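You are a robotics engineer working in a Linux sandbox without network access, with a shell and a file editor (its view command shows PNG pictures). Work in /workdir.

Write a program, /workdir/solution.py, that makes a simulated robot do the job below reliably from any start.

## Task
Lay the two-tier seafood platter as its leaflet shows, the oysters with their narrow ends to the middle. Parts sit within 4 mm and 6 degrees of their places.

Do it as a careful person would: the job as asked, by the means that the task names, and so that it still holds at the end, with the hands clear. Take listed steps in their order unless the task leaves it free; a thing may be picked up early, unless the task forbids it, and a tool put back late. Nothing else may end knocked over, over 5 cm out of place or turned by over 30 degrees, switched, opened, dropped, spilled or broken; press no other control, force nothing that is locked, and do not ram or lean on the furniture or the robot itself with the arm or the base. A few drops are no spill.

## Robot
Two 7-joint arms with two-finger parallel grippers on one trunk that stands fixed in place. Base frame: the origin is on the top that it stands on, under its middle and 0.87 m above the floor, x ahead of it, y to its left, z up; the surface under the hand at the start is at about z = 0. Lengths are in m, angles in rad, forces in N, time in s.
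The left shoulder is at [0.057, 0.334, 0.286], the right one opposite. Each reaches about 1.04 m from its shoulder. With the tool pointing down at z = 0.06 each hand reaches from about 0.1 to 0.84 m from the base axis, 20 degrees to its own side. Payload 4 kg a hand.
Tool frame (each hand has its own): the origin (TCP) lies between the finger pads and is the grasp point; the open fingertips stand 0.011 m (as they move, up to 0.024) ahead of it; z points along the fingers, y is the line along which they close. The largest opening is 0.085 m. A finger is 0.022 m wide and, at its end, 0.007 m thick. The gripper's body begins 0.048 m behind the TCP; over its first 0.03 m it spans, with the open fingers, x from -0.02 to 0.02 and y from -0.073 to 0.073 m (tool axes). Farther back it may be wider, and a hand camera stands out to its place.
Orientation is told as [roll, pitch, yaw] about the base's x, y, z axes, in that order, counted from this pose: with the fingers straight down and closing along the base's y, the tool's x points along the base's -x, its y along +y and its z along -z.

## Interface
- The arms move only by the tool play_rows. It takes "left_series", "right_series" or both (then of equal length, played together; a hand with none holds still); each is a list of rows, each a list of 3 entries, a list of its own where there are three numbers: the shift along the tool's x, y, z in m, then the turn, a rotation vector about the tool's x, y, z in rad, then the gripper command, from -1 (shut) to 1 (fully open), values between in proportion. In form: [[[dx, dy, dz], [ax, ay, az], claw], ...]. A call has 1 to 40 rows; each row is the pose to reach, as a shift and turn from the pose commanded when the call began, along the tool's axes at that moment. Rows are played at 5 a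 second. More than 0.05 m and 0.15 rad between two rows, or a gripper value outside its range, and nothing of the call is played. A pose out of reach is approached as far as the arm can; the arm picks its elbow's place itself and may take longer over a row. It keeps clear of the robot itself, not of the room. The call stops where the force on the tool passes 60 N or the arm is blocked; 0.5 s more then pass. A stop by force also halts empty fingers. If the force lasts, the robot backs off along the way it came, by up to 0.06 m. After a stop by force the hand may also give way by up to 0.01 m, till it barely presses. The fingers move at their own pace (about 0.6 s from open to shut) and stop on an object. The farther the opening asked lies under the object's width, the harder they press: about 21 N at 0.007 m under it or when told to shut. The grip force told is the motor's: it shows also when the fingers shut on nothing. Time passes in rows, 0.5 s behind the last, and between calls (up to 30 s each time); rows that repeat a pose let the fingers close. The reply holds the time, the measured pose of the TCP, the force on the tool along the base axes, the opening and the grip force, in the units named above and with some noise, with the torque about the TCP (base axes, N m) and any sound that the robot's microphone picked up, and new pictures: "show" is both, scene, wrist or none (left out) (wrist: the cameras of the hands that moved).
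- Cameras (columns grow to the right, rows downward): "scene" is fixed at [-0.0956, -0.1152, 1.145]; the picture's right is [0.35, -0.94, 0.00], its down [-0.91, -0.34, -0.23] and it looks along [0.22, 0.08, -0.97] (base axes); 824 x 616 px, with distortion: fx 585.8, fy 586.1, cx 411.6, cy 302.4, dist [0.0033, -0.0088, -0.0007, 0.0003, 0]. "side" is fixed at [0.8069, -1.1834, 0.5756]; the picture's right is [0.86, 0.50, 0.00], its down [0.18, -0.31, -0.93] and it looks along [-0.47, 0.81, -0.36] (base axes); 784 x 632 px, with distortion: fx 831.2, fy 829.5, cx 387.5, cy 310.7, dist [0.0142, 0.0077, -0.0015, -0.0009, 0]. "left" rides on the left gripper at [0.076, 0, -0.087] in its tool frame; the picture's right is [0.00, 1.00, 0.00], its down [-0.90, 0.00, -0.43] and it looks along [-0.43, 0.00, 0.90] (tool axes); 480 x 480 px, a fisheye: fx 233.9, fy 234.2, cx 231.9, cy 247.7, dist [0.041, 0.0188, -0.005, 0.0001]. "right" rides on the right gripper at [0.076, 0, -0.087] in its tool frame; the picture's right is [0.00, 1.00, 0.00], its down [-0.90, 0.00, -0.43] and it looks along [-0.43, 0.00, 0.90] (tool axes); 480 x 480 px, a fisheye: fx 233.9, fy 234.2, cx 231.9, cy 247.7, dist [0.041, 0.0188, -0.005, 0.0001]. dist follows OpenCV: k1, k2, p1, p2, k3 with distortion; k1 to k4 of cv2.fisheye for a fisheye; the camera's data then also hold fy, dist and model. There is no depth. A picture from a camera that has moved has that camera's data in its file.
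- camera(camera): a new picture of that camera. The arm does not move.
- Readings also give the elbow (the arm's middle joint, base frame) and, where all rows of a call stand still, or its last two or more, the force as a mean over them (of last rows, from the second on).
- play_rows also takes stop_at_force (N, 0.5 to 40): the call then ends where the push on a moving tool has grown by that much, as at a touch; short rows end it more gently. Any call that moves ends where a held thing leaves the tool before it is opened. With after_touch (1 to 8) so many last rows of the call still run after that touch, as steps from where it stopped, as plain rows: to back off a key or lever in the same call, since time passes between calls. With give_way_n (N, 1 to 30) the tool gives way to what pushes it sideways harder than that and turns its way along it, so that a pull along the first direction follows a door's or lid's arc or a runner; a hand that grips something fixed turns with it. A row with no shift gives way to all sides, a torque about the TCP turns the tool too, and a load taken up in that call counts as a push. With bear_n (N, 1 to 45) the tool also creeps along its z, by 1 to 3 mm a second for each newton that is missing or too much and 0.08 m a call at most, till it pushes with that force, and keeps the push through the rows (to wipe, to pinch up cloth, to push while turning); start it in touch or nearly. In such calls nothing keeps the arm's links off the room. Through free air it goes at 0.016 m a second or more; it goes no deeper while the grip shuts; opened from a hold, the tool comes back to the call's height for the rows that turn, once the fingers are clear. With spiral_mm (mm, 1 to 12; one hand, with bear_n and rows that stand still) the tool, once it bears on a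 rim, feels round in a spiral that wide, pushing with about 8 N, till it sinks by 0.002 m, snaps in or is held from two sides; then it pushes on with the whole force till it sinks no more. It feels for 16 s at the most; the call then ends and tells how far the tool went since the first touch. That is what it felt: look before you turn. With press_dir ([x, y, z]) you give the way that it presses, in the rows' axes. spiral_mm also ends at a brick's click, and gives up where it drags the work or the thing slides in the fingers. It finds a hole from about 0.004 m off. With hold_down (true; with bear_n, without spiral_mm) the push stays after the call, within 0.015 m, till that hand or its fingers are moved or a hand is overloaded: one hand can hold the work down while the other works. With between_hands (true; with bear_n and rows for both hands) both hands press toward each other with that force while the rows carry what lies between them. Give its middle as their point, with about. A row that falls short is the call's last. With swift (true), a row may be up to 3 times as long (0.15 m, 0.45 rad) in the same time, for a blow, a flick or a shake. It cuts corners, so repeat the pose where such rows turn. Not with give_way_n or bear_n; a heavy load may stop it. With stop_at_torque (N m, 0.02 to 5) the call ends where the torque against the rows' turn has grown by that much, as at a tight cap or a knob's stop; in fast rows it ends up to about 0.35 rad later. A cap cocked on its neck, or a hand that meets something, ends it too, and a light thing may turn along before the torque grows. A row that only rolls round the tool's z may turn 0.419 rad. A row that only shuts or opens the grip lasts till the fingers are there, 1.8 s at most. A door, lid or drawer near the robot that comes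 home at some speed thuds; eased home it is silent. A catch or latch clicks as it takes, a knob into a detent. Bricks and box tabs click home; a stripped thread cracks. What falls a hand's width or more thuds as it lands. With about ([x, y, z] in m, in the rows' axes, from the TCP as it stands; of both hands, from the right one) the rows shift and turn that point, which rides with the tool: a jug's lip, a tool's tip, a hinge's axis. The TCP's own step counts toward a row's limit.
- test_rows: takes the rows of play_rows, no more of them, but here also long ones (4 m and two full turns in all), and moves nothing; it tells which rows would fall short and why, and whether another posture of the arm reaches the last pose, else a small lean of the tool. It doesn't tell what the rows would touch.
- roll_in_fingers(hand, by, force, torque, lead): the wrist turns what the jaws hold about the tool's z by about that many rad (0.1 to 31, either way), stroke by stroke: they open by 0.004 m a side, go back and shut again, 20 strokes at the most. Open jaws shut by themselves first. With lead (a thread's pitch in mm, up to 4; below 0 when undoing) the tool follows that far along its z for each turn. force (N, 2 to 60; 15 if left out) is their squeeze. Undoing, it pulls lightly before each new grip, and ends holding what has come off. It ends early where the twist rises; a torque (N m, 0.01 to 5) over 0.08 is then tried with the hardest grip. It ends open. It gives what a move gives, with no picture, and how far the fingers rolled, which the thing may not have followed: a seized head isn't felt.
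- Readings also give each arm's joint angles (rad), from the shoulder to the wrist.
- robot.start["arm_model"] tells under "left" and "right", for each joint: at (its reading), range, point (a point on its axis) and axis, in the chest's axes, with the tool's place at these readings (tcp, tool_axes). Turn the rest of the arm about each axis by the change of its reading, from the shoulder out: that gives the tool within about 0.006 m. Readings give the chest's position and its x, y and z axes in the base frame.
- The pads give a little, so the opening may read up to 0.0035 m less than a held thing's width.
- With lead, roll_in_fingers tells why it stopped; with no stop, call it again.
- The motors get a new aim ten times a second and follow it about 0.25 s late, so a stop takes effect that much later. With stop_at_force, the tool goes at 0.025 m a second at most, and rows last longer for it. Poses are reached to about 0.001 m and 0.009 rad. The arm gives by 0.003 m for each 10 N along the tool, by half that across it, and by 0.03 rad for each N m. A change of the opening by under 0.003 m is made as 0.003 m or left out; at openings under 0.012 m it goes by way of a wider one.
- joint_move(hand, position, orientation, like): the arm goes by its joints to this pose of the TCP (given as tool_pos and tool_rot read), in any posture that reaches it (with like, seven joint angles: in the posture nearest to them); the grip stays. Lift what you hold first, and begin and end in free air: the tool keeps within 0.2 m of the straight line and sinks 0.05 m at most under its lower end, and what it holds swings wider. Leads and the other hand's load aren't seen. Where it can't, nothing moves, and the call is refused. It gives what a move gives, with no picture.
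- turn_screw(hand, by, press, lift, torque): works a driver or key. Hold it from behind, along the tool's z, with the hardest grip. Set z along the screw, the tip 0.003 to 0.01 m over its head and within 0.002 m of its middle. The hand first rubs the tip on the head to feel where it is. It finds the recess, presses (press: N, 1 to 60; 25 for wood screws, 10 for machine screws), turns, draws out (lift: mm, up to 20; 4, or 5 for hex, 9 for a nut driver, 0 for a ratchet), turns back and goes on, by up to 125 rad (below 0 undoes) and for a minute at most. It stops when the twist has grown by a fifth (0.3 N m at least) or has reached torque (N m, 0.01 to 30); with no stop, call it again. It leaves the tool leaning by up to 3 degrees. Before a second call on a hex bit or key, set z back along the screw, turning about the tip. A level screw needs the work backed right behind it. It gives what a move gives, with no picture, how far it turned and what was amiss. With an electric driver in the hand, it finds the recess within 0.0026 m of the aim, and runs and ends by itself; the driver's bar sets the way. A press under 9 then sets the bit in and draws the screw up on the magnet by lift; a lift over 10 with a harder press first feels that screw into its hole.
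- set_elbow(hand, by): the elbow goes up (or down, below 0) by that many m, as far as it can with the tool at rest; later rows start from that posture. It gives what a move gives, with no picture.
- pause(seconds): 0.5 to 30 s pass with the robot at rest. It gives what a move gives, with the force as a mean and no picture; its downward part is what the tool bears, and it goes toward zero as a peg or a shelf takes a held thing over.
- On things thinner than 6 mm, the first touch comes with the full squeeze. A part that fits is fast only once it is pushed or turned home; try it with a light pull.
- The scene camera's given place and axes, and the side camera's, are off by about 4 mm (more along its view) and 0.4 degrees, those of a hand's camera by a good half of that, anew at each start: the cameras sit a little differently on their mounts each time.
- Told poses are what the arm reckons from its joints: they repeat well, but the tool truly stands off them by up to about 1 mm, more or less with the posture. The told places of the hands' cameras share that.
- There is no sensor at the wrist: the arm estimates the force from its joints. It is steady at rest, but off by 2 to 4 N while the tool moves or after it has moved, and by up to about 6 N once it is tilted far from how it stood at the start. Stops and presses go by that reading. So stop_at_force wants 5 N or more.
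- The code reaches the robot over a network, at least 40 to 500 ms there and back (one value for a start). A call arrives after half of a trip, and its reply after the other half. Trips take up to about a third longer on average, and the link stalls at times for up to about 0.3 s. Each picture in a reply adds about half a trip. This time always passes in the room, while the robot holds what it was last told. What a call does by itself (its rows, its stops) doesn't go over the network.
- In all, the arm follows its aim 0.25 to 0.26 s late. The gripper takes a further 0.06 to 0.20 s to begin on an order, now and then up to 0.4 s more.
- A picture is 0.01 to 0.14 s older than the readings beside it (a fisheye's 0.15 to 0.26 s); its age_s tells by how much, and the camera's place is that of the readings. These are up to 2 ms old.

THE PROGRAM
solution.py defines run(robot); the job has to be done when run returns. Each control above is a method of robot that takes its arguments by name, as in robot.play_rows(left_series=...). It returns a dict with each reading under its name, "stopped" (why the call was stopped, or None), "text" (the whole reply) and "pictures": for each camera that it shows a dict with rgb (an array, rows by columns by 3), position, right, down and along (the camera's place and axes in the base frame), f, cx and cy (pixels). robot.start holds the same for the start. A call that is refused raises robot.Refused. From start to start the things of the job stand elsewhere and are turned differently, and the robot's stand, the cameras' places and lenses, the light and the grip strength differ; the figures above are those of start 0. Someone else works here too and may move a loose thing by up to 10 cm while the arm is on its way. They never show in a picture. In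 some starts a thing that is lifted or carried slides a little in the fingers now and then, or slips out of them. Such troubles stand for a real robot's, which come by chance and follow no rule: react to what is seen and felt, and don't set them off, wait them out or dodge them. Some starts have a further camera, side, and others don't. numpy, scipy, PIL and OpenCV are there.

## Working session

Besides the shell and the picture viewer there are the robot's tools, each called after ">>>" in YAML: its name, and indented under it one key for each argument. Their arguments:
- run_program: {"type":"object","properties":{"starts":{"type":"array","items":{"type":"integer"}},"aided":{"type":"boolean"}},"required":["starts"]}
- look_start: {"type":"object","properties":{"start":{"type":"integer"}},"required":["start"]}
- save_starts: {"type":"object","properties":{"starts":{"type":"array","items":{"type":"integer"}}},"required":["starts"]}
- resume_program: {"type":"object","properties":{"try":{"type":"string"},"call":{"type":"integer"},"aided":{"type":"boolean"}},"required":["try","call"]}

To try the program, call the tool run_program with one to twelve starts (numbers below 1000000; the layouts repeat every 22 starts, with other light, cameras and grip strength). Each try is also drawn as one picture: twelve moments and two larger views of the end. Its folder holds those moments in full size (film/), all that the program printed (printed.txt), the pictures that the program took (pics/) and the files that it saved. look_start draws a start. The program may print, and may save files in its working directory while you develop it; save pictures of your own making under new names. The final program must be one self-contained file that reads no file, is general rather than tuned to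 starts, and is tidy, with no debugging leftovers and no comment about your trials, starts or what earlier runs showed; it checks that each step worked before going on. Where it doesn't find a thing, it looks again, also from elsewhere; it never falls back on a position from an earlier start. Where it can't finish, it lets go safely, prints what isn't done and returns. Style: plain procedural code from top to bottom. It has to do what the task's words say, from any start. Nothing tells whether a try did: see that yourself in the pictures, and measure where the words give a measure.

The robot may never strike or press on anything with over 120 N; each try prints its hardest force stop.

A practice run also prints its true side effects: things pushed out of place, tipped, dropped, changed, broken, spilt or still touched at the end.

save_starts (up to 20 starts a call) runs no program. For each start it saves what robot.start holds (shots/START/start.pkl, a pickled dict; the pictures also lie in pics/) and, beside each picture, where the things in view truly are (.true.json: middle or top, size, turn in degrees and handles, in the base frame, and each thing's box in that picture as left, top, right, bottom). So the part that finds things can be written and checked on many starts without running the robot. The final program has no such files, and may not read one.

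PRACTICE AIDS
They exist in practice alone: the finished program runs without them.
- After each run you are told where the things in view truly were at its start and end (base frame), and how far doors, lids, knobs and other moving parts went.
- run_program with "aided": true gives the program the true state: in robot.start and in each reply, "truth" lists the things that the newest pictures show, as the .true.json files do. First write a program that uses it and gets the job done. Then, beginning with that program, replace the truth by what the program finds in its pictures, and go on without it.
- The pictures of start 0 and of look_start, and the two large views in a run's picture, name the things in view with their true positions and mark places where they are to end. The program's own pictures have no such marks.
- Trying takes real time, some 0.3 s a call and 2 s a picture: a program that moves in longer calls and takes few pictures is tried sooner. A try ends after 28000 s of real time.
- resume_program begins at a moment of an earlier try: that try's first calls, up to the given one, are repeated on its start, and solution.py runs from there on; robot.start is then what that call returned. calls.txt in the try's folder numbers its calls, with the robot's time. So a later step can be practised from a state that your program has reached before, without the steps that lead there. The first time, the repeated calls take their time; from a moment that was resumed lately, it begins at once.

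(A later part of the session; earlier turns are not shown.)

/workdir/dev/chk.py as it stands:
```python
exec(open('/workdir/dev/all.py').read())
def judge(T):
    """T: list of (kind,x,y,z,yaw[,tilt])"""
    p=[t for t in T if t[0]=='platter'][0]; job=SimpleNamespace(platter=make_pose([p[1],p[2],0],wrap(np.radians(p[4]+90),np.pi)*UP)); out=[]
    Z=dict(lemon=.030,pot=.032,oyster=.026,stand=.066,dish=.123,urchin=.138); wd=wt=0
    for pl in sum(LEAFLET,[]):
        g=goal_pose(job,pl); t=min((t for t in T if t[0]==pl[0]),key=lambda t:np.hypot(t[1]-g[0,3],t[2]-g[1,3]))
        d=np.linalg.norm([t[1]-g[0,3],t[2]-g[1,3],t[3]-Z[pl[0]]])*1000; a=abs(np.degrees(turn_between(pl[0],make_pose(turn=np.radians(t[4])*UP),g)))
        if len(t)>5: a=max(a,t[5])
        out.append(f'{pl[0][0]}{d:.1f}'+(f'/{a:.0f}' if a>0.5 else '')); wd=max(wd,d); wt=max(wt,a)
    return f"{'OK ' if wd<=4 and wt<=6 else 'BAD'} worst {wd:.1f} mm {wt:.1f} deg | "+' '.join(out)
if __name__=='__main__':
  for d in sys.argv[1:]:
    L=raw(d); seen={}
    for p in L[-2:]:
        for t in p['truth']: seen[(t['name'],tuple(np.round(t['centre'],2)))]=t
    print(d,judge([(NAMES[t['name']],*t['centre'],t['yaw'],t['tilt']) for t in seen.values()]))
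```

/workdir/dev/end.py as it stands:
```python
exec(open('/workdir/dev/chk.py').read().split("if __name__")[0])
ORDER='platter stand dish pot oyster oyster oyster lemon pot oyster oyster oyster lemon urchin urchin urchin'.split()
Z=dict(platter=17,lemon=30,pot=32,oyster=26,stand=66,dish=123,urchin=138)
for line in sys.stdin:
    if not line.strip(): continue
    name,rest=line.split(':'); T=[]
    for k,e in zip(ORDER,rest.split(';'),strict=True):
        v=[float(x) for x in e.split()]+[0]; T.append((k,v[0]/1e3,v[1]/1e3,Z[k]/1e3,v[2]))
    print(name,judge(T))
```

>>> run_program:
  starts: [2201,2203,2205,2207,2209,2210,2212,2213,2215,2216,2219,2221]

```text
start 2201: the program ran to its end; ended at 1233 s after 454 calls; force stops 0; side effects: none; picture: runs/019_start2201/film.png
truly, at the start (base frame, m): ice platter middle [0.378, 0.067, 0.017], turned -90.0 degrees; ring stand middle [0.13, -0.089, 0.05], turned -152.0 degrees; ice dish middle [0.529, -0.307, 0.017], turned -83.0 degrees; sauce pot middle [0.494, -0.172, 0.016], turned 96.0 degrees; oyster middle [0.334, 0.468, 0.014], turned 1.0 degrees; oyster middle [0.336, 0.396, 0.014], turned 6.0 degrees; oyster middle [0.338, 0.324, 0.014], turned -4.0 degrees; lemon half middle [0.284, -0.294, 0.014], turned -58.0 degrees; sauce pot middle [0.293, -0.186, 0.016], turned 36.0 degrees; oyster middle [0.438, 0.47, 0.014], turned 1.0 degrees; oyster middle [0.44, 0.399, 0.014], turned 6.0 degrees; oyster middle [0.442, 0.326, 0.014], turned -4.0 degrees; lemon half middle [0.102, -0.213, 0.014], turned -50.0 degrees; sea urchin middle [0.531, 0.473, 0.018], turned -89.0 degrees; sea urchin middle [0.533, 0.401, 0.018], turned -89.0 degrees; sea urchin middle [0.534, 0.329, 0.018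], turned -89.0 degrees
truly, at the end (base frame, m): ice platter middle [0.378, 0.067, 0.017], turned -90.0 degrees; ring stand middle [0.377, 0.067, 0.066], turned 179.0 degrees; ice dish middle [0.378, 0.067, 0.123], turned -83.0 degrees; sauce pot middle [0.378, 0.178, 0.032], turned 67.0 degrees; oyster middle [0.443, -0.026, 0.026], turned -55.0 degrees; oyster middle [0.272, 0.102, 0.026], turned 161.0 degrees; oyster middle [0.485, 0.031, 0.026], turned -19.0 degrees; lemon half middle [0.444, 0.158, 0.03], turned -29.0 degrees; sauce pot middle [0.377, -0.045, 0.032], turned 38.0 degrees; oyster middle [0.313, 0.157, 0.026], turned 125.0 degrees; oyster middle [0.485, 0.101, 0.026], turned 18.0 degrees; oyster middle [0.27, 0.032, 0.026], turned -163.0 degrees; lemon half middle [0.311, -0.024, 0.03], turned -109.0 degrees; sea urchin middle [0.399, 0.102, 0.138], turned -91.0 degrees; sea urchin middle [0.398, 0.03, 0.138], turned -92.0 degrees; sea urchin middle [0.337, 0.065, 0.138], turned -89.0 degrees
Trying again: things round the pot have moved
Trying again: stopped in row 8 (left hand): the held thing left the tool; the commanded pose is now the measured one
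Trying again: stopped in row 5 (left hand): the held thing left the tool; the commanded pose is now the measured one
Trying again: the urchin is not in its place yet
The platter is laid.

start 2203: the program ran to its end; ended at 890 s after 365 calls; force stops 0; side effects: none; picture: runs/019_start2203/film.png
truly, at the start (base frame, m): ice platter middle [0.323, -0.158, 0.017], turned -89.0 degrees; ring stand middle [0.275, -0.4, 0.05], turned -90.0 degrees; ice dish middle [0.467, -0.441, 0.017], turned -96.0 degrees; sauce pot middle [0.178, -0.581, 0.016], turned 80.0 degrees; oyster middle [0.233, 0.224, 0.014], turned 2.0 degrees; oyster middle [0.235, 0.152, 0.014], turned 7.0 degrees; oyster middle [0.237, 0.08, 0.014], turned -3.0 degrees; lemon half middle [0.106, -0.442, 0.014], turned -19.0 degrees; sauce pot middle [0.283, -0.55, 0.016], turned 111.0 degrees; oyster middle [0.336, 0.227, 0.014], turned 2.0 degrees; oyster middle [0.339, 0.155, 0.014], turned 7.0 degrees; oyster middle [0.341, 0.083, 0.014], turned -3.0 degrees; lemon half middle [0.4, -0.584, 0.014], turned -123.0 degrees; sea urchin middle [0.429, 0.23, 0.018], turned -88.0 degrees; sea urchin middle [0.431, 0.158, 0.018], turned -88.0 degrees; sea urchin middle [0.433, 0.086, 0.018], turned -88.0 degrees
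truly, at the end (base frame, m): ice platter middle [0.323, -0.158, 0.017], turned -89.0 degrees; ring stand middle [0.322, -0.158, 0.066], turned -89.0 degrees; ice dish middle [0.323, -0.159, 0.123], turned -93.0 degrees; sauce pot middle [0.324, -0.271, 0.032], turned 81.0 degrees; oyster middle [0.43, -0.12, 0.026], turned 20.0 degrees; oyster middle [0.214, -0.126, 0.026], turned 164.0 degrees; oyster middle [0.254, -0.069, 0.026], turned 128.0 degrees; lemon half middle [0.386, -0.066, 0.03], turned 101.0 degrees; sauce pot middle [0.321, -0.046, 0.032], turned 112.0 degrees; oyster middle [0.431, -0.19, 0.026], turned -16.0 degrees; oyster middle [0.392, -0.248, 0.026], turned -53.0 degrees; oyster middle [0.217, -0.196, 0.026], turned -160.0 degrees; lemon half middle [0.259, -0.25, 0.03], turned -77.0 degrees; sea urchin middle [0.281, -0.16, 0.138], turned -16.0 degrees; sea urchin middle [0.343, -0.121, 0.138], turned -90.0 degrees; sea urchin middle [0.345, -0.194, 0.138], turned -161.0 degrees
Trying again: the lemon is no longer there
The platter is laid.

start 2205: the program ran to its end; ended at 1076 s after 372 calls; force stops 0; side effects: none; picture: runs/019_start2205/film.png
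truly, at the start (base frame, m): ice platter middle [0.336, 0.058, 0.017], turned -92.0 degrees; ring stand middle [0.092, -0.106, 0.05], turned 4.0 degrees; ice dish middle [0.492, -0.259, 0.017], turned -91.0 degrees; sauce pot middle [0.412, -0.387, 0.016], turned -139.0 degrees; oyster middle [0.257, 0.478, 0.014], turned -12.0 degrees; oyster middle [0.243, 0.408, 0.014], turned -7.0 degrees; oyster middle [0.228, 0.337, 0.014], turned -17.0 degrees; lemon half middle [0.03, -0.225, 0.014], turned 89.0 degrees; sauce pot middle [0.279, -0.243, 0.016], turned -155.0 degrees; oyster middle [0.359, 0.457, 0.014], turned -12.0 degrees; oyster middle [0.344, 0.386, 0.014], turned -7.0 degrees; oyster middle [0.33, 0.316, 0.014], turned -17.0 degrees; lemon half middle [0.182, -0.318, 0.014], turned -35.0 degrees; sea urchin middle [0.45, 0.438, 0.018], turned -102.0 degrees; sea urchin middle [0.435, 0.367, 0.018], turned -102.0 degrees; sea urchin middle [0.42, 0.297, 0.018], turned -102.0 degrees
truly, at the end (base frame, m): ice platter middle [0.336, 0.058, 0.017], turned -92.0 degrees; ring stand middle [0.336, 0.058, 0.066], turned -1.0 degrees; ice dish middle [0.336, 0.058, 0.123], turned -96.0 degrees; sauce pot middle [0.34, 0.169, 0.032], turned -144.0 degrees; oyster middle [0.441, 0.02, 0.026], turned -20.0 degrees; oyster middle [0.398, -0.035, 0.026], turned -56.0 degrees; oyster middle [0.228, 0.027, 0.026], turned -164.0 degrees; lemon half middle [0.404, 0.146, 0.03], turned 177.0 degrees; sauce pot middle [0.331, -0.053, 0.032], turned 158.0 degrees; oyster middle [0.444, 0.089, 0.026], turned 16.0 degrees; oyster middle [0.273, 0.151, 0.026], turned 124.0 degrees; oyster middle [0.23, 0.097, 0.026], turned 160.0 degrees; lemon half middle [0.267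, -0.03, 0.03], turned -82.0 degrees; sea urchin middle [0.356, 0.021, 0.138], turned -93.0 degrees; sea urchin middle [0.293, 0.059, 0.138], turned -93.0 degrees; sea urchin middle [0.358, 0.094, 0.138], turned -93.0 degrees
The platter is laid.

start 2207: the program ran to its end; ended at 907 s after 370 calls; force stops 0; side effects: none; picture: runs/019_start2207/film.png
truly, at the start (base frame, m): ice platter middle [0.39, 0.039, 0.017], turned -89.0 degrees; ring stand middle [0.164, -0.239, 0.05], turned -85.0 degrees; ice dish middle [0.476, -0.263, 0.017], turned -91.0 degrees; sauce pot middle [0.47, -0.399, 0.016], turned 92.0 degrees; oyster middle [0.197, 0.446, 0.014], turned 10.0 degrees; oyster middle [0.209, 0.375, 0.014], turned 15.0 degrees; oyster middle [0.222, 0.304, 0.014], turned 5.0 degrees; lemon half middle [0.16, -0.065, 0.014], turned -76.0 degrees; sauce pot middle [0.265, -0.368, 0.016], turned 9.0 degrees; oyster middle [0.3, 0.463, 0.014], turned 10.0 degrees; oyster middle [0.312, 0.392, 0.014], turned 15.0 degrees; oyster middle [0.324, 0.321, 0.014], turned 5.0 degrees; lemon half middle [0.337, -0.171, 0.014], turned 16.0 degrees; sea urchin middle [0.391, 0.479, 0.018], turned -80.0 degrees; sea urchin middle [0.403, 0.408, 0.018], turned -80.0 degrees; sea urchin middle [0.415, 0.337, 0.018], turned -80.0 degrees
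truly, at the end (base frame, m): ice platter middle [0.39, 0.039, 0.017], turned -89.0 degrees; ring stand middle [0.39, 0.039, 0.066], turned -90.0 degrees; ice dish middle [0.389, 0.039, 0.123], turned -87.0 degrees; sauce pot middle [0.388, 0.15, 0.032], turned 92.0 degrees; oyster middle [0.284, 0.002, 0.026], turned -161.0 degrees; oyster middle [0.457, -0.05, 0.026], turned -53.0 degrees; oyster middle [0.498, 0.007, 0.026], turned -16.0 degrees; lemon half middle [0.453, 0.13, 0.03], turned -121.0 degrees; sauce pot middle [0.391, -0.073, 0.032], turned -4.0 degrees; oyster middle [0.322, 0.128, 0.026], turned 128.0 degrees; oyster middle [0.495, 0.076, 0.026], turned 19.0 degrees; oyster middle [0.282, 0.071, 0.026], turned 163.0 degrees; lemon half middle [0.325, -0.053, 0.03], turned 82.0 degrees; sea urchin middle [0.412, 0.003, 0.138], turned -17.0 degrees; sea urchin middle [0.348, 0.038, 0.138], turned -17.0 degrees; sea urchin middle [0.409, 0.076, 0.138], turned -90.0 degrees
Trying again: the lemon is no longer there
The platter is laid.

start 2209: the program ran to its end; ended at 830 s after 350 calls; force stops 0; side effects: none; picture: runs/019_start2209/film.png
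truly, at the start (base frame, m): ice platter middle [0.377, -0.143, 0.017], turned -89.0 degrees; ring stand middle [0.171, -0.461, 0.05], turned -148.0 degrees; ice dish middle [0.435, -0.43, 0.017], turned -90.0 degrees; sauce pot middle [0.291, -0.368, 0.016], turned 69.0 degrees; oyster middle [0.235, 0.268, 0.014], turned -7.0 degrees; oyster middle [0.227, 0.197, 0.014], turned -2.0 degrees; oyster middle [0.218, 0.125, 0.014], turned -12.0 degrees; lemon half middle [0.363, -0.602, 0.014], turned 178.0 degrees; sauce pot middle [0.293, -0.508, 0.016], turned 12.0 degrees; oyster middle [0.338, 0.256, 0.014], turned -7.0 degrees; oyster middle [0.33, 0.185, 0.014], turned -2.0 degrees; oyster middle [0.322, 0.113, 0.014], turned -12.0 degrees; lemon half middle [0.438, -0.558, 0.014], turned 152.0 degrees; sea urchin middle [0.43, 0.246, 0.018], turned -97.0 degrees; sea urchin middle [0.422, 0.174, 0.018], turned -97.0 degrees; sea urchin middle [0.414, 0.103, 0.018], turned -97.0 degrees
truly, at the end (base frame, m): ice platter middle [0.377, -0.143, 0.017], turned -89.0 degrees; ring stand middle [0.377, -0.143, 0.066], turned -178.0 degrees; ice dish middle [0.377, -0.141, 0.123], turned -92.0 degrees; sauce pot middle [0.379, -0.255, 0.032], turned 41.0 degrees; oyster middle [0.269, -0.111, 0.026], turned 163.0 degrees; oyster middle [0.483, -0.107, 0.026], turned 19.0 degrees; oyster middle [0.485, -0.176, 0.026], turned -17.0 degrees; lemon half middle [0.314, -0.235, 0.03], turned 180.0 degrees; sauce pot middle [0.375, -0.032, 0.032], turned -2.0 degrees; oyster middle [0.271, -0.18, 0.026], turned -161.0 degrees; oyster middle [0.309, -0.052, 0.026], turned 127.0 degrees; oyster middle [0.445, -0.233, 0.026], turned -53.0 degrees; lemon half middle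 [0.441, -0.052, 0.03], turned 168.0 degrees; sea urchin middle [0.397, -0.106, 0.138], turned -90.0 degrees; sea urchin middle [0.336, -0.144, 0.138], turned -162.0 degrees; sea urchin middle [0.399, -0.178, 0.138], turned -88.0 degrees
The platter is laid.

start 2210: the program ran to its end; ended at 860 s after 360 calls; force stops 0; side effects: none; picture: runs/019_start2210/film.png
truly, at the start (base frame, m): ice platter middle [0.37, 0.05, 0.017], turned -90.0 degrees; ring stand middle [0.107, -0.208, 0.05], turned -169.0 degrees; ice dish middle [0.524, -0.314, 0.017], turned 68.0 degrees; sauce pot middle [0.311, -0.275, 0.016], turned 59.0 degrees; oyster middle [0.243, 0.441, 0.014], turned 13.0 degrees; oyster middle [0.26, 0.371, 0.014], turned 18.0 degrees; oyster middle [0.276, 0.3, 0.014], turned 8.0 degrees; lemon half middle [0.332, -0.176, 0.014], turned -72.0 degrees; sauce pot middle [0.463, -0.156, 0.016], turned -16.0 degrees; oyster middle [0.344, 0.465, 0.014], turned 13.0 degrees; oyster middle [0.361, 0.395, 0.014], turned 18.0 degrees; oyster middle [0.378, 0.325, 0.014], turned 8.0 degrees; lemon half middle [0.23, -0.31, 0.014], turned -65.0 degrees; sea urchin middle [0.434, 0.486, 0.018], turned -77.0 degrees; sea urchin middle [0.451, 0.416, 0.018], turned -77.0 degrees; sea urchin middle [0.468, 0.346, 0.018], turned -77.0 degrees
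truly, at the end (base frame, m): ice platter middle [0.378, 0.102, 0.017], turned -88.0 degrees; ring stand middle [0.378, 0.102, 0.066], turned -177.0 degrees; ice dish middle [0.378, 0.102, 0.123], turned 67.0 degrees; sauce pot middle [0.382, -0.011, 0.032], turned 62.0 degrees; oyster middle [0.448, 0.013, 0.026], turned -51.0 degrees; oyster middle [0.487, 0.072, 0.026], turned -16.0 degrees; oyster middle [0.484, 0.141, 0.026], turned 20.0 degrees; lemon half middle [0.44, 0.194, 0.03], turned -69.0 degrees; sauce pot middle [0.375, 0.213, 0.032], turned -14.0 degrees; oyster middle [0.272, 0.062, 0.026], turned -160.0 degrees; oyster middle [0.27, 0.133, 0.026], turned 164.0 degrees; oyster middle [0.308, 0.19, 0.026], turned 128.0 degrees; lemon half middle [0.316, 0.009, 0.03], turned -122.0 degrees; sea urchin middle [0.337, 0.1, 0.138], turned -88.0 degrees; sea urchin middle [0.398, 0.139, 0.138], turned -88.0 degrees; sea urchin middle [0.401, 0.066, 0.138], turned -88.0 degrees
Looking for the platter again: the views of the sockets do not agree
The platter is laid.

start 2212: the program ran to its end; ended at 935 s after 360 calls; force stops 0; side effects: none; picture: runs/019_start2212/film.png
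truly, at the start (base frame, m): ice platter middle [0.374, -0.154, 0.017], turned -96.0 degrees; ring stand middle [0.268, -0.4, 0.05], turned -94.0 degrees; ice dish middle [0.496, -0.457, 0.017], turned -69.0 degrees; sauce pot middle [0.14, -0.583, 0.016], turned -100.0 degrees; oyster middle [0.248, 0.271, 0.014], turned 0.0 degrees; oyster middle [0.249, 0.199, 0.014], turned 5.0 degrees; oyster middle [0.249, 0.127, 0.014], turned -5.0 degrees; lemon half middle [0.225, -0.506, 0.014], turned -93.0 degrees; sauce pot middle [0.304, -0.606, 0.016], turned 91.0 degrees; oyster middle [0.352, 0.272, 0.014], turned 0.0 degrees; oyster middle [0.353, 0.2, 0.014], turned 5.0 degrees; oyster middle [0.353, 0.128, 0.014], turned -5.0 degrees; lemon half middle [0.166, -0.432, 0.014], turned -80.0 degrees; sea urchin middle [0.445, 0.272, 0.018], turned -90.0 degrees; sea urchin middle [0.445, 0.2, 0.018], turned -90.0 degrees; sea urchin middle [0.446, 0.128, 0.018], turned -90.0 degrees
truly, at the end (base frame, m): ice platter middle [0.374, -0.154, 0.017], turned -96.0 degrees; ring stand middle [0.374, -0.154, 0.066], turned -95.0 degrees; ice dish middle [0.374, -0.154, 0.123], turned -72.0 degrees; sauce pot middle [0.385, -0.044, 0.032], turned -105.0 degrees; oyster middle [0.271, -0.109, 0.026], turned 157.0 degrees; oyster middle [0.484, -0.131, 0.026], turned 12.0 degrees; oyster middle [0.477, -0.199, 0.026], turned -24.0 degrees; lemon half middle [0.448, -0.07, 0.03], turned 6.0 degrees; sauce pot middle [0.363, -0.265, 0.032], turned 101.0 degrees; oyster middle [0.317, -0.057, 0.026], turned 120.0 degrees; oyster middle [0.264, -0.18, 0.026], turned -168.0 degrees; oyster middle [0.432, -0.252, 0.026], turned -60.0 degrees; lemon half middle [0.3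, -0.237, 0.03], turned -55.0 degrees; sea urchin middle [0.398, -0.121, 0.138], turned -97.0 degrees; sea urchin middle [0.332, -0.15, 0.138], turned -24.0 degrees; sea urchin middle [0.392, -0.191, 0.138], turned -24.0 degrees
The platter is laid.

start 2213: the program ran to its end; ended at 899 s after 353 calls; force stops 0; side effects: none; picture: runs/019_start2213/film.png
truly, at the start (base frame, m): ice platter middle [0.386, 0.057, 0.017], turned -91.0 degrees; ring stand middle [0.308, -0.192, 0.05], turned -116.0 degrees; ice dish middle [0.529, -0.235, 0.017], turned -87.0 degrees; sauce pot middle [0.346, -0.362, 0.016], turned 42.0 degrees; oyster middle [0.223, 0.473, 0.014], turned 1.0 degrees; oyster middle [0.224, 0.401, 0.014], turned 6.0 degrees; oyster middle [0.225, 0.329, 0.014], turned -4.0 degrees; lemon half middle [0.172, -0.342, 0.014], turned -87.0 degrees; sauce pot middle [0.093, -0.085, 0.016], turned -23.0 degrees; oyster middle [0.327, 0.475, 0.014], turned 1.0 degrees; oyster middle [0.328, 0.403, 0.014], turned 6.0 degrees; oyster middle [0.329, 0.331, 0.014], turned -4.0 degrees; lemon half middle [0.145, -0.236, 0.014], turned 155.0 degrees; sea urchin middle [0.419, 0.476, 0.018], turned -89.0 degrees; sea urchin middle [0.421, 0.404, 0.018], turned -89.0 degrees; sea urchin middle [0.422, 0.332, 0.018], turned -89.0 degrees
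truly, at the end (base frame, m): ice platter middle [0.386, 0.057, 0.017], turned -91.0 degrees; ring stand middle [0.385, 0.057, 0.066], turned -90.0 degrees; ice dish middle [0.386, 0.057, 0.123], turned -87.0 degrees; sauce pot middle [0.387, 0.168, 0.032], turned 41.0 degrees; oyster middle [0.279, 0.093, 0.026], turned 162.0 degrees; oyster middle [0.278, 0.023, 0.026], turned -162.0 degrees; oyster middle [0.45, -0.035, 0.026], turned -55.0 degrees; lemon half middle [0.318, -0.033, 0.03], turned -148.0 degrees; sauce pot middle [0.384, -0.054, 0.032], turned -54.0 degrees; oyster middle [0.322, 0.149, 0.026], turned 125.0 degrees; oyster middle [0.493, 0.089, 0.026], turned 17.0 degrees; oyster middle [0.492, 0.021, 0.026], turned -19.0 degrees; lemon half middle [0.452, 0.147, 0.03], turned 110.0 degrees; sea urchin middle [0.406, 0.019, 0.138], turned -91.0 degrees; sea urchin middle [0.407, 0.093, 0.138], turned -91.0 degrees; sea urchin middle [0.343, 0.057, 0.138], turned -19.0 degrees
The platter is laid.

start 2215: the program ran to its end; ended at 1014 s after 392 calls; force stops 0; side effects: none; picture: runs/019_start2215/film.png
truly, at the start (base frame, m): ice platter middle [0.333, -0.049, 0.017], turned -90.0 degrees; ring stand middle [0.298, -0.294, 0.05], turned -97.0 degrees; ice dish middle [0.466, -0.332, 0.017], turned -78.0 degrees; sauce pot middle [0.376, -0.505, 0.016], turned -92.0 degrees; oyster middle [0.264, 0.389, 0.014], turned -4.0 degrees; oyster middle [0.259, 0.317, 0.014], turned 1.0 degrees; oyster middle [0.254, 0.245, 0.014], turned -9.0 degrees; lemon half middle [0.243, -0.417, 0.014], turned 15.0 degrees; sauce pot middle [0.134, -0.488, 0.016], turned 49.0 degrees; oyster middle [0.368, 0.382, 0.014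], turned -4.0 degrees; oyster middle [0.363, 0.31, 0.014], turned 1.0 degrees; oyster middle [0.358, 0.239, 0.014], turned -9.0 degrees; lemon half middle [0.043, -0.157, 0.014], turned 112.0 degrees; sea urchin middle [0.46, 0.376, 0.018], turned -94.0 degrees; sea urchin middle [0.455, 0.304, 0.018], turned -94.0 degrees; sea urchin middle [0.451, 0.232, 0.018], turned -94.0 degrees
truly, at the end (base frame, m): ice platter middle [0.333, -0.049, 0.017], turned -90.0 degrees; ring stand middle [0.333, -0.05, 0.066], turned -90.0 degrees; ice dish middle [0.334, -0.049, 0.123], turned -76.0 degrees; sauce pot middle [0.333, -0.16, 0.032], turned -92.0 degrees; oyster middle [0.226, -0.084, 0.026], turned -161.0 degrees; oyster middle [0.44, -0.083, 0.026], turned -18.0 degrees; oyster middle [0.226, -0.014, 0.026], turned 162.0 degrees; lemon half middle [0.268, -0.14, 0.03], turned 16.0 degrees; sauce pot middle [0.333, 0.062, 0.032], turned -164.0 degrees; oyster middle [0.268, 0.042, 0.026], turned 126.0 degrees; oyster middle [0.439, -0.014, 0.026], turned 18.0 degrees; oyster middle [0.399, -0.14, 0.026], turned -53.0 degrees; lemon half middle [0.398, 0.04, 0.03], turned 98.0 degrees; sea urchin middle [0.354, -0.013, 0.138], turned -90.0 degrees; sea urchin middle [0.292, -0.05, 0.138], turned -18.0 degrees; sea urchin middle [0.354, -0.085, 0.138], turned -163.0 degrees
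The platter is laid.

start 2216: the program ran to its end; ended at 915 s after 348 calls; force stops 0; side effects: none; picture: runs/019_start2216/film.png
truly, at the start (base frame, m): ice platter middle [0.38, 0.059, 0.017], turned -93.0 degrees; ring stand middle [0.156, -0.211, 0.05], turned 175.0 degrees; ice dish middle [0.368, -0.237, 0.017], turned 112.0 degrees; sauce pot middle [0.112, -0.106, 0.016], turned -121.0 degrees; oyster middle [0.229, 0.483, 0.014], turned 0.0 degrees; oyster middle [0.229, 0.411, 0.014], turned 5.0 degrees; oyster middle [0.228, 0.339, 0.014], turned -5.0 degrees; lemon half middle [0.289, -0.392, 0.014], turned 92.0 degrees; sauce pot middle [0.486, -0.394, 0.016], turned -178.0 degrees; oyster middle [0.333, 0.483, 0.014], turned 0.0 degrees; oyster middle [0.333, 0.411, 0.014], turned 5.0 degrees; oyster middle [0.332, 0.338, 0.014], turned -5.0 degrees; lemon half middle [0.197, -0.317, 0.014], turned -4.0 degrees; sea urchin middle [0.425, 0.482, 0.018], turned -90.0 degrees; sea urchin middle [0.425, 0.41, 0.018], turned -90.0 degrees; sea urchin middle [0.425, 0.338, 0.018], turned -90.0 degrees
truly, at the end (base frame, m): ice platter middle [0.38, 0.059, 0.017], turned -93.0 degrees; ring stand middle [0.38, 0.059, 0.066], turned 177.0 degrees; ice dish middle [0.381, 0.059, 0.123], turned 106.0 degrees; sauce pot middle [0.386, 0.171, 0.032], turned -110.0 degrees; oyster middle [0.485, 0.017, 0.026], turned -21.0 degrees; oyster middle [0.27, 0.03, 0.026], turned -165.0 degrees; oyster middle [0.441, -0.037, 0.026], turned -58.0 degrees; lemon half middle [0.45, 0.146, 0.03], turned 148.0 degrees; sauce pot middle [0.374, -0.053, 0.032], turned 178.0 degrees; oyster middle [0.319, 0.153, 0.026], turned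 123.0 degrees; oyster middle [0.489, 0.087, 0.026], turned 14.0 degrees; oyster middle [0.275, 0.099, 0.026], turned 158.0 degrees; lemon half middle [0.309, -0.028, 0.03], turned -67.0 degrees; sea urchin middle [0.399, 0.022, 0.138], turned -94.0 degrees; sea urchin middle [0.339, 0.061, 0.138], turned -22.0 degrees; sea urchin middle [0.404, 0.094, 0.138], turned -94.0 degrees
The platter is laid.

start 2219: the program ran to its end; ended at 874 s after 371 calls; force stops 0; side effects: none; picture: runs/019_start2219/film.png
truly, at the start (base frame, m): ice platter middle [0.379, -0.042, 0.017], turned -89.0 degrees; ring stand middle [0.084, -0.19, 0.05], turned 138.0 degrees; ice dish middle [0.418, -0.333, 0.017], turned -107.0 degrees; sauce pot middle [0.179, -0.312, 0.016], turned -67.0 degrees; oyster middle [0.309, 0.379, 0.014], turned 1.0 degrees; oyster middle [0.31, 0.308, 0.014], turned 6.0 degrees; oyster middle [0.312, 0.235, 0.014], turned -4.0 degrees; lemon half middle [0.267, -0.303, 0.014], turned -2.0 degrees; sauce pot middle [0.474, -0.485, 0.016], turned -43.0 degrees; oyster middle [0.413, 0.381, 0.014], turned 1.0 degrees; oyster middle [0.414, 0.309, 0.014], turned 6.0 degrees; oyster middle [0.416, 0.237, 0.014], turned -4.0 degrees; lemon half middle [0.192, -0.418, 0.014], turned -39.0 degrees; sea urchin middle [0.506, 0.382, 0.018], turned -89.0 degrees; sea urchin middle [0.507, 0.31, 0.018], turned -89.0 degrees; sea urchin middle [0.508, 0.238, 0.018], turned -89.0 degrees
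truly, at the end (base frame, m): ice platter middle [0.379, -0.042, 0.017], turned -89.0 degrees; ring stand middle [0.378, -0.042, 0.066], turned 91.0 degrees; ice dish middle [0.378, -0.041, 0.123], turned -108.0 degrees; sauce pot middle [0.38, -0.154, 0.032], turned -96.0 degrees; oyster middle [0.271, -0.009, 0.026], turned 163.0 degrees; oyster middle [0.486, -0.076, 0.026], turned -17.0 degrees; oyster middle [0.486, -0.005, 0.026], turned 19.0 degrees; lemon half middle [0.314, -0.133, 0.03], turned -17.0 degrees; sauce pot middle [0.377, 0.069, 0.032], turned -42.0 degrees; oyster middle [0.446, -0.132, 0.026], turned -52.0 degrees; oyster middle [0.312, 0.047, 0.026], turned 127.0 degrees; oyster middle [0.273, -0.079, 0.026], turned -161.0 degrees; lemon half middle [0.443, 0.049, 0.03], turned 37.0 degrees; sea urchin middle [0.399, -0.005, 0.138], turned -90.0 degrees; sea urchin middle [0.339, -0.042, 0.138], turned -18.0 degrees; sea urchin middle [0.4, -0.078, 0.138], turned -18.0 degrees
The platter is laid.

start 2221: the program ran to its end; ended at 912 s after 378 calls; force stops 0; side effects: none; picture: runs/019_start2221/film.png
truly, at the start (base frame, m): ice platter middle [0.37, -0.037, 0.017], turned -89.0 degrees; ring stand middle [0.437, -0.474, 0.05], turned -90.0 degrees; ice dish middle [0.377, -0.311, 0.017], turned -9.0 degrees; sauce pot middle [0.212, -0.363, 0.016], turned 97.0 degrees; oyster middle [0.208, 0.372, 0.014], turned -4.0 degrees; oyster middle [0.204, 0.301, 0.014], turned 1.0 degrees; oyster middle [0.199, 0.229, 0.014], turned -9.0 degrees; lemon half middle [0.135, -0.445, 0.014], turned -97.0 degrees; sauce pot middle [0.521, -0.361, 0.016], turned 72.0 degrees; oyster middle [0.312, 0.366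, 0.014], turned -4.0 degrees; oyster middle [0.308, 0.294, 0.014], turned 1.0 degrees; oyster middle [0.303, 0.222, 0.014], turned -9.0 degrees; lemon half middle [0.304, -0.478, 0.014], turned -166.0 degrees; sea urchin middle [0.404, 0.36, 0.018], turned -94.0 degrees; sea urchin middle [0.4, 0.288, 0.018], turned -94.0 degrees; sea urchin middle [0.396, 0.217, 0.018], turned -94.0 degrees
truly, at the end (base frame, m): ice platter middle [0.37, -0.037, 0.017], turned -89.0 degrees; ring stand middle [0.371, -0.037, 0.066], turned -89.0 degrees; ice dish middle [0.37, -0.036, 0.123], turned -10.0 degrees; sauce pot middle [0.373, -0.15, 0.032], turned 96.0 degrees; oyster middle [0.262, -0.004, 0.026], turned 164.0 degrees; oyster middle [0.477, -0.07, 0.026], turned -17.0 degrees; oyster middle [0.477, -0.001, 0.026], turned 19.0 degrees; lemon half middle [0.306, -0.13, 0.03], turned -111.0 degrees; sauce pot middle [0.367, 0.076, 0.032], turned 108.0 degrees; oyster middle [0.263, -0.073, 0.026], turned -161.0 degrees; oyster middle [0.301, 0.053, 0.026], turned 127.0 degrees; oyster middle [0.438, -0.128, 0.026], turned -52.0 degrees; lemon half middle [0.434, 0.055, 0.03], turned -135.0 degrees; sea urchin middle [0.328, -0.037, 0.138], turned -89.0 degrees; sea urchin middle [0.39, 0.0, 0.138], turned -90.0 degrees; sea urchin middle [0.392, -0.072, 0.138], turned -88.0 degrees
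Trying again: stopped in row 5 (right hand): the held thing left the tool; the commanded pose is now the measured one
The platter is laid.
```

```bash
cd /workdir; md5sum solution.py runs/019_start2221/solution.py; python3 dev/end.py <<'EOF'
2201: 378 67 -90;377 67 179;378 67;378 178;443 -26 -55;272 102 161;485 31 -19;444 158;377 -45;313 157 125;485 101 18;270 32 -163;311 -24;399 102 -91;398 30 -92;337 65 -89
2203: 323 -158 -89;322 -158 -89;323 -159;324 -271;430 -120 20;214 -126 164;254 -69 128;386 -66;321 -46;431 -190 -16;392 -248 -53;217 -196 -160;259 -250;281 -160 -16;343 -121 -90;345 -194 -161
2205: 336 58 -92;336 58 -1;336 58;340 169;441 20 -20;398 -35 -56;228 27 -164;404 146;331 -53;444 89 16;273 151 124;230 97 160;267 -30;356 21 -93;293 59 -93;358 94 -93
2207: 390 39 -89;390 39 -90;389 39;388 150;284 2 -161;457 -50 -53;498 7 -16;453 130;391 -73;322 128 128;495 76 19;282 71 163;325 -53;412 3 -17;348 38 -17;409 76 -90
2209: 377 -143 -89;377 -143 -178;377 -141;379 -255;269 -111 163;483 -107 19;485 -176 -17;314 -235;375 -32;271 -180 -161;309 -52 127;445 -233 -53;441 -52;397 -106 -90;336 -144 -162;399 -178 -88
2210: 378 102 -88;378 102 -177;378 102;382 -11;448 13 -51;487 72 -16;484 141 20;440 194;375 213;272 62 -160;270 133 164;308 190 128;316 9;337 100 -88;398 139 -88;401 66 -88
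2212: 374 -154 -96;374 -154 -95;374 -154;385 -44;271 -109 157;484 -131 12;477 -199 -24;448 -70;363 -265;317 -57 120;264 -180 -168;432 -252 -60;300 -237;398 -121 -97;332 -150 -24;392 -191 -24
2213: 386 57 -91;385 57 -90;386 57;387 168;279 93 162;278 23 -162;450 -35 -55;318 -33;384 -54;322 149 125;493 89 17;492 21 -19;452 147;406 19 -91;407 93 -91;343 57 -19
2215: 333 -49 -90;333 -50 -90;334 -49;333 -160;226 -84 -161;440 -83 -18;226 -14 162;268 -140;333 62;268 42 126;439 -14 18;399 -140 -53;398 40;354 -13 -90;292 -50 -18;354 -85 -163
2216: 380 59 -93;380 59 177;381 59;386 171;485 17 -21;270 30 -165;441 -37 -58;450 146;374 -53;319 153 123;489 87 14;275 99 158;309 -28;399 22 -94;339 61 -22;404 94 -94
2219: 379 -42 -89;378 -42 91;378 -41;380 -154;271 -9 163;486 -76 -17;486 -5 19;314 -133;377 69;446 -132 -52;312 47 127;273 -79 -161;443 49;399 -5 -90;339 -42 -18;400 -78 -18
2221: 370 -37 -89;371 -37 -89;370 -36;373 -150;262 -4 164;477 -70 -17;477 -1 19;306 -130;367 76;263 -73 -161;301 53 127;438 -128 -52;434 55;328 -37 -89;390 0 -90;392 -72 -88
EOF
```

```text
3a0b0a7175314c1111584dcc72833e37  solution.py
3a0b0a7175314c1111584dcc72833e37  runs/019_start2221/solution.py
2201 OK  worst 2.5 mm 2.0 deg | l0.4 l1.2 p1.0 p1.0 o0.8 o1.0/1 o0.6/1 o1.5/1 o2.5/1 o1.5/1 s1.0/1 d0.0 u1.4/1 u2.2/1 u1.2/2
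2203 OK  worst 2.0 mm 1.0 deg | l1.3 l0.4 p0.0 p1.4 o1.9/1 o1.7/1 o2.0/1 o1.5/1 o1.7 o1.2/1 s1.0 d1.0 u0.4/1 u1.3/1 u0.4
2205 OK  worst 1.4 mm 1.0 deg | l1.0 l0.3 p0.9 p1.4 o0.4 o0.4 o1.0 o0.4 o0.6 o0.4 s0.0/1 d0.0 u0.5/1 u1.1/1 u0.3/1
2207 OK  worst 1.4 mm 1.0 deg | l1.4 l0.8 p1.0 p1.0 o1.0 o0.7/1 o1.2 o0.5 o0.6 o1.2/1 s0.0/1 d1.0 u1.4/1 u0.3 u0.4
2209 OK  worst 2.0 mm 1.0 deg | l0.8 l1.3 p1.0 p0.0 o0.5 o1.7 o1.2 o0.5 o0.8 o0.9 s0.0/1 d2.0 u0.4/1 u1.0/1 u1.1/1
2210 OK  worst 1.9 mm 1.0 deg | l1.1 l0.6 p1.3 p1.1 o1.0 o1.1 o0.4 o1.9 o1.3/1 o1.6 s0.0/1 d0.0 u0.3 u1.1 u0.8
2212 OK  worst 2.8 mm 1.0 deg | l1.2 l1.0 p1.6 p0.8 o0.5 o1.0 o0.9/1 o2.8 o2.2 o0.9 s0.0/1 d0.0 u1.2/1 u0.5 u1.6
2213 OK  worst 1.5 mm 1.0 deg | l1.5 l0.8 p1.4 p1.0 o0.8 o0.4 o1.2/1 o1.5/1 o0.4 o0.5 s1.0/1 d0.0 u0.6 u1.2 u1.3
2215 OK  worst 1.8 mm 1.0 deg | l1.8 l0.9 p1.0 p1.0 o0.6 o0.9 o0.6 o0.6/1 o0.4/1 o0.8 s1.0 d1.0 u0.4 u1.4 u0.4/1
2216 OK  worst 2.1 mm 1.0 deg | l0.5 l0.5 p0.2 p0.2 o1.3/1 o0.1 o0.5/1 o1.8 o2.1/1 o1.9 s0.0 d1.0 u1.1/1 u1.0/1 u0.4/1
2219 OK  worst 2.1 mm 1.0 deg | l0.8 l1.1 p1.0 p1.0 o1.2 o0.6 o0.9 o0.5 o0.7/1 o1.3 s1.0 d1.4 u0.4/1 u2.1/1 u0.6/1
2221 OK  worst 1.7 mm 1.0 deg | l0.4 l1.3 p1.5 p1.5 o1.2 o1.7 o0.9/1 o1.2 o1.7/1 o0.3 s1.0 d1.0 u0.4/1 u0.7 u1.1/1
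```

View /workdir/runs/019_start2201/film.png

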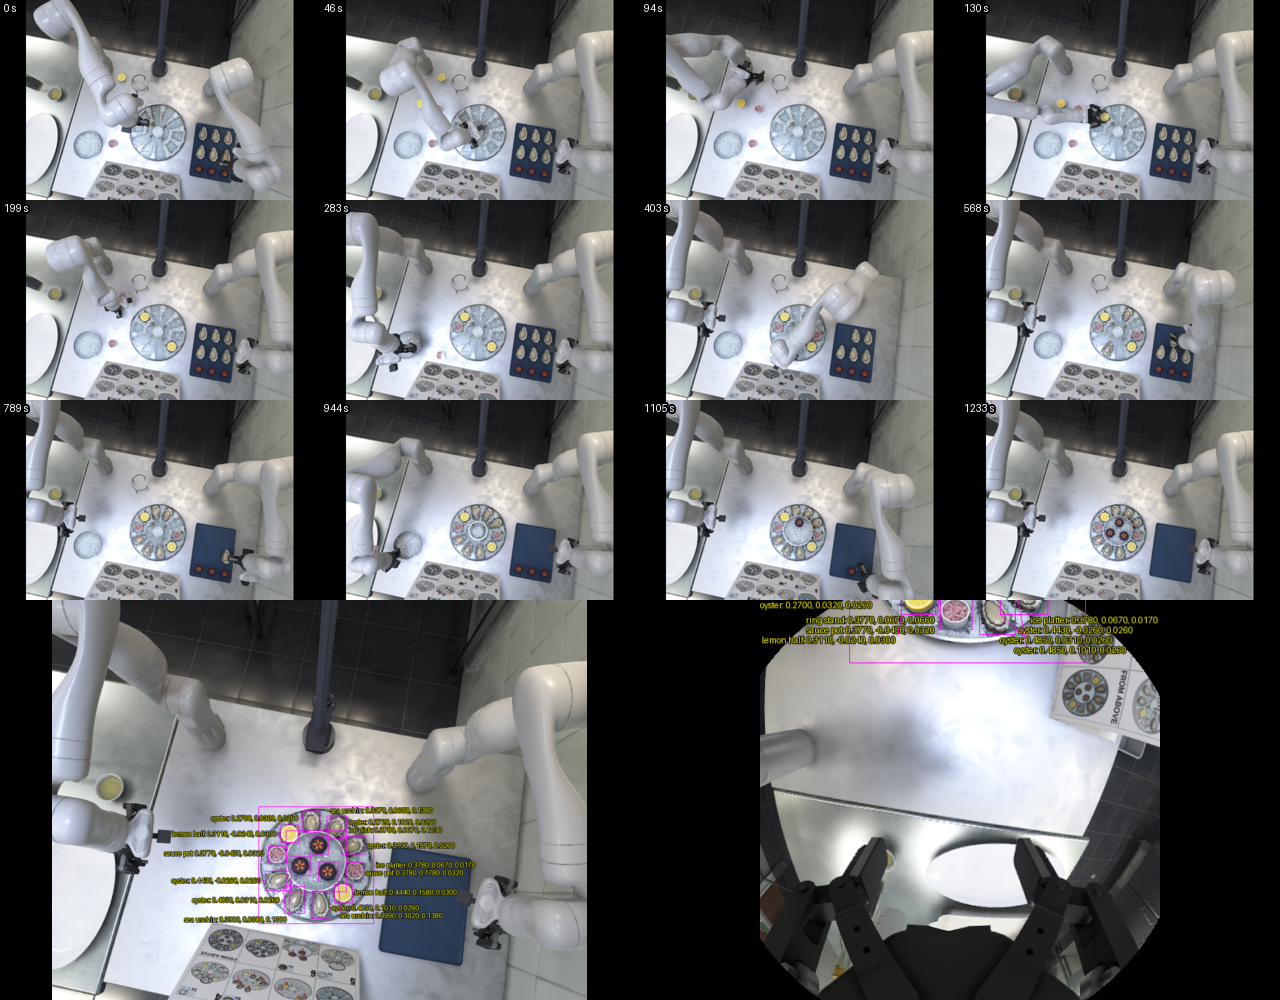

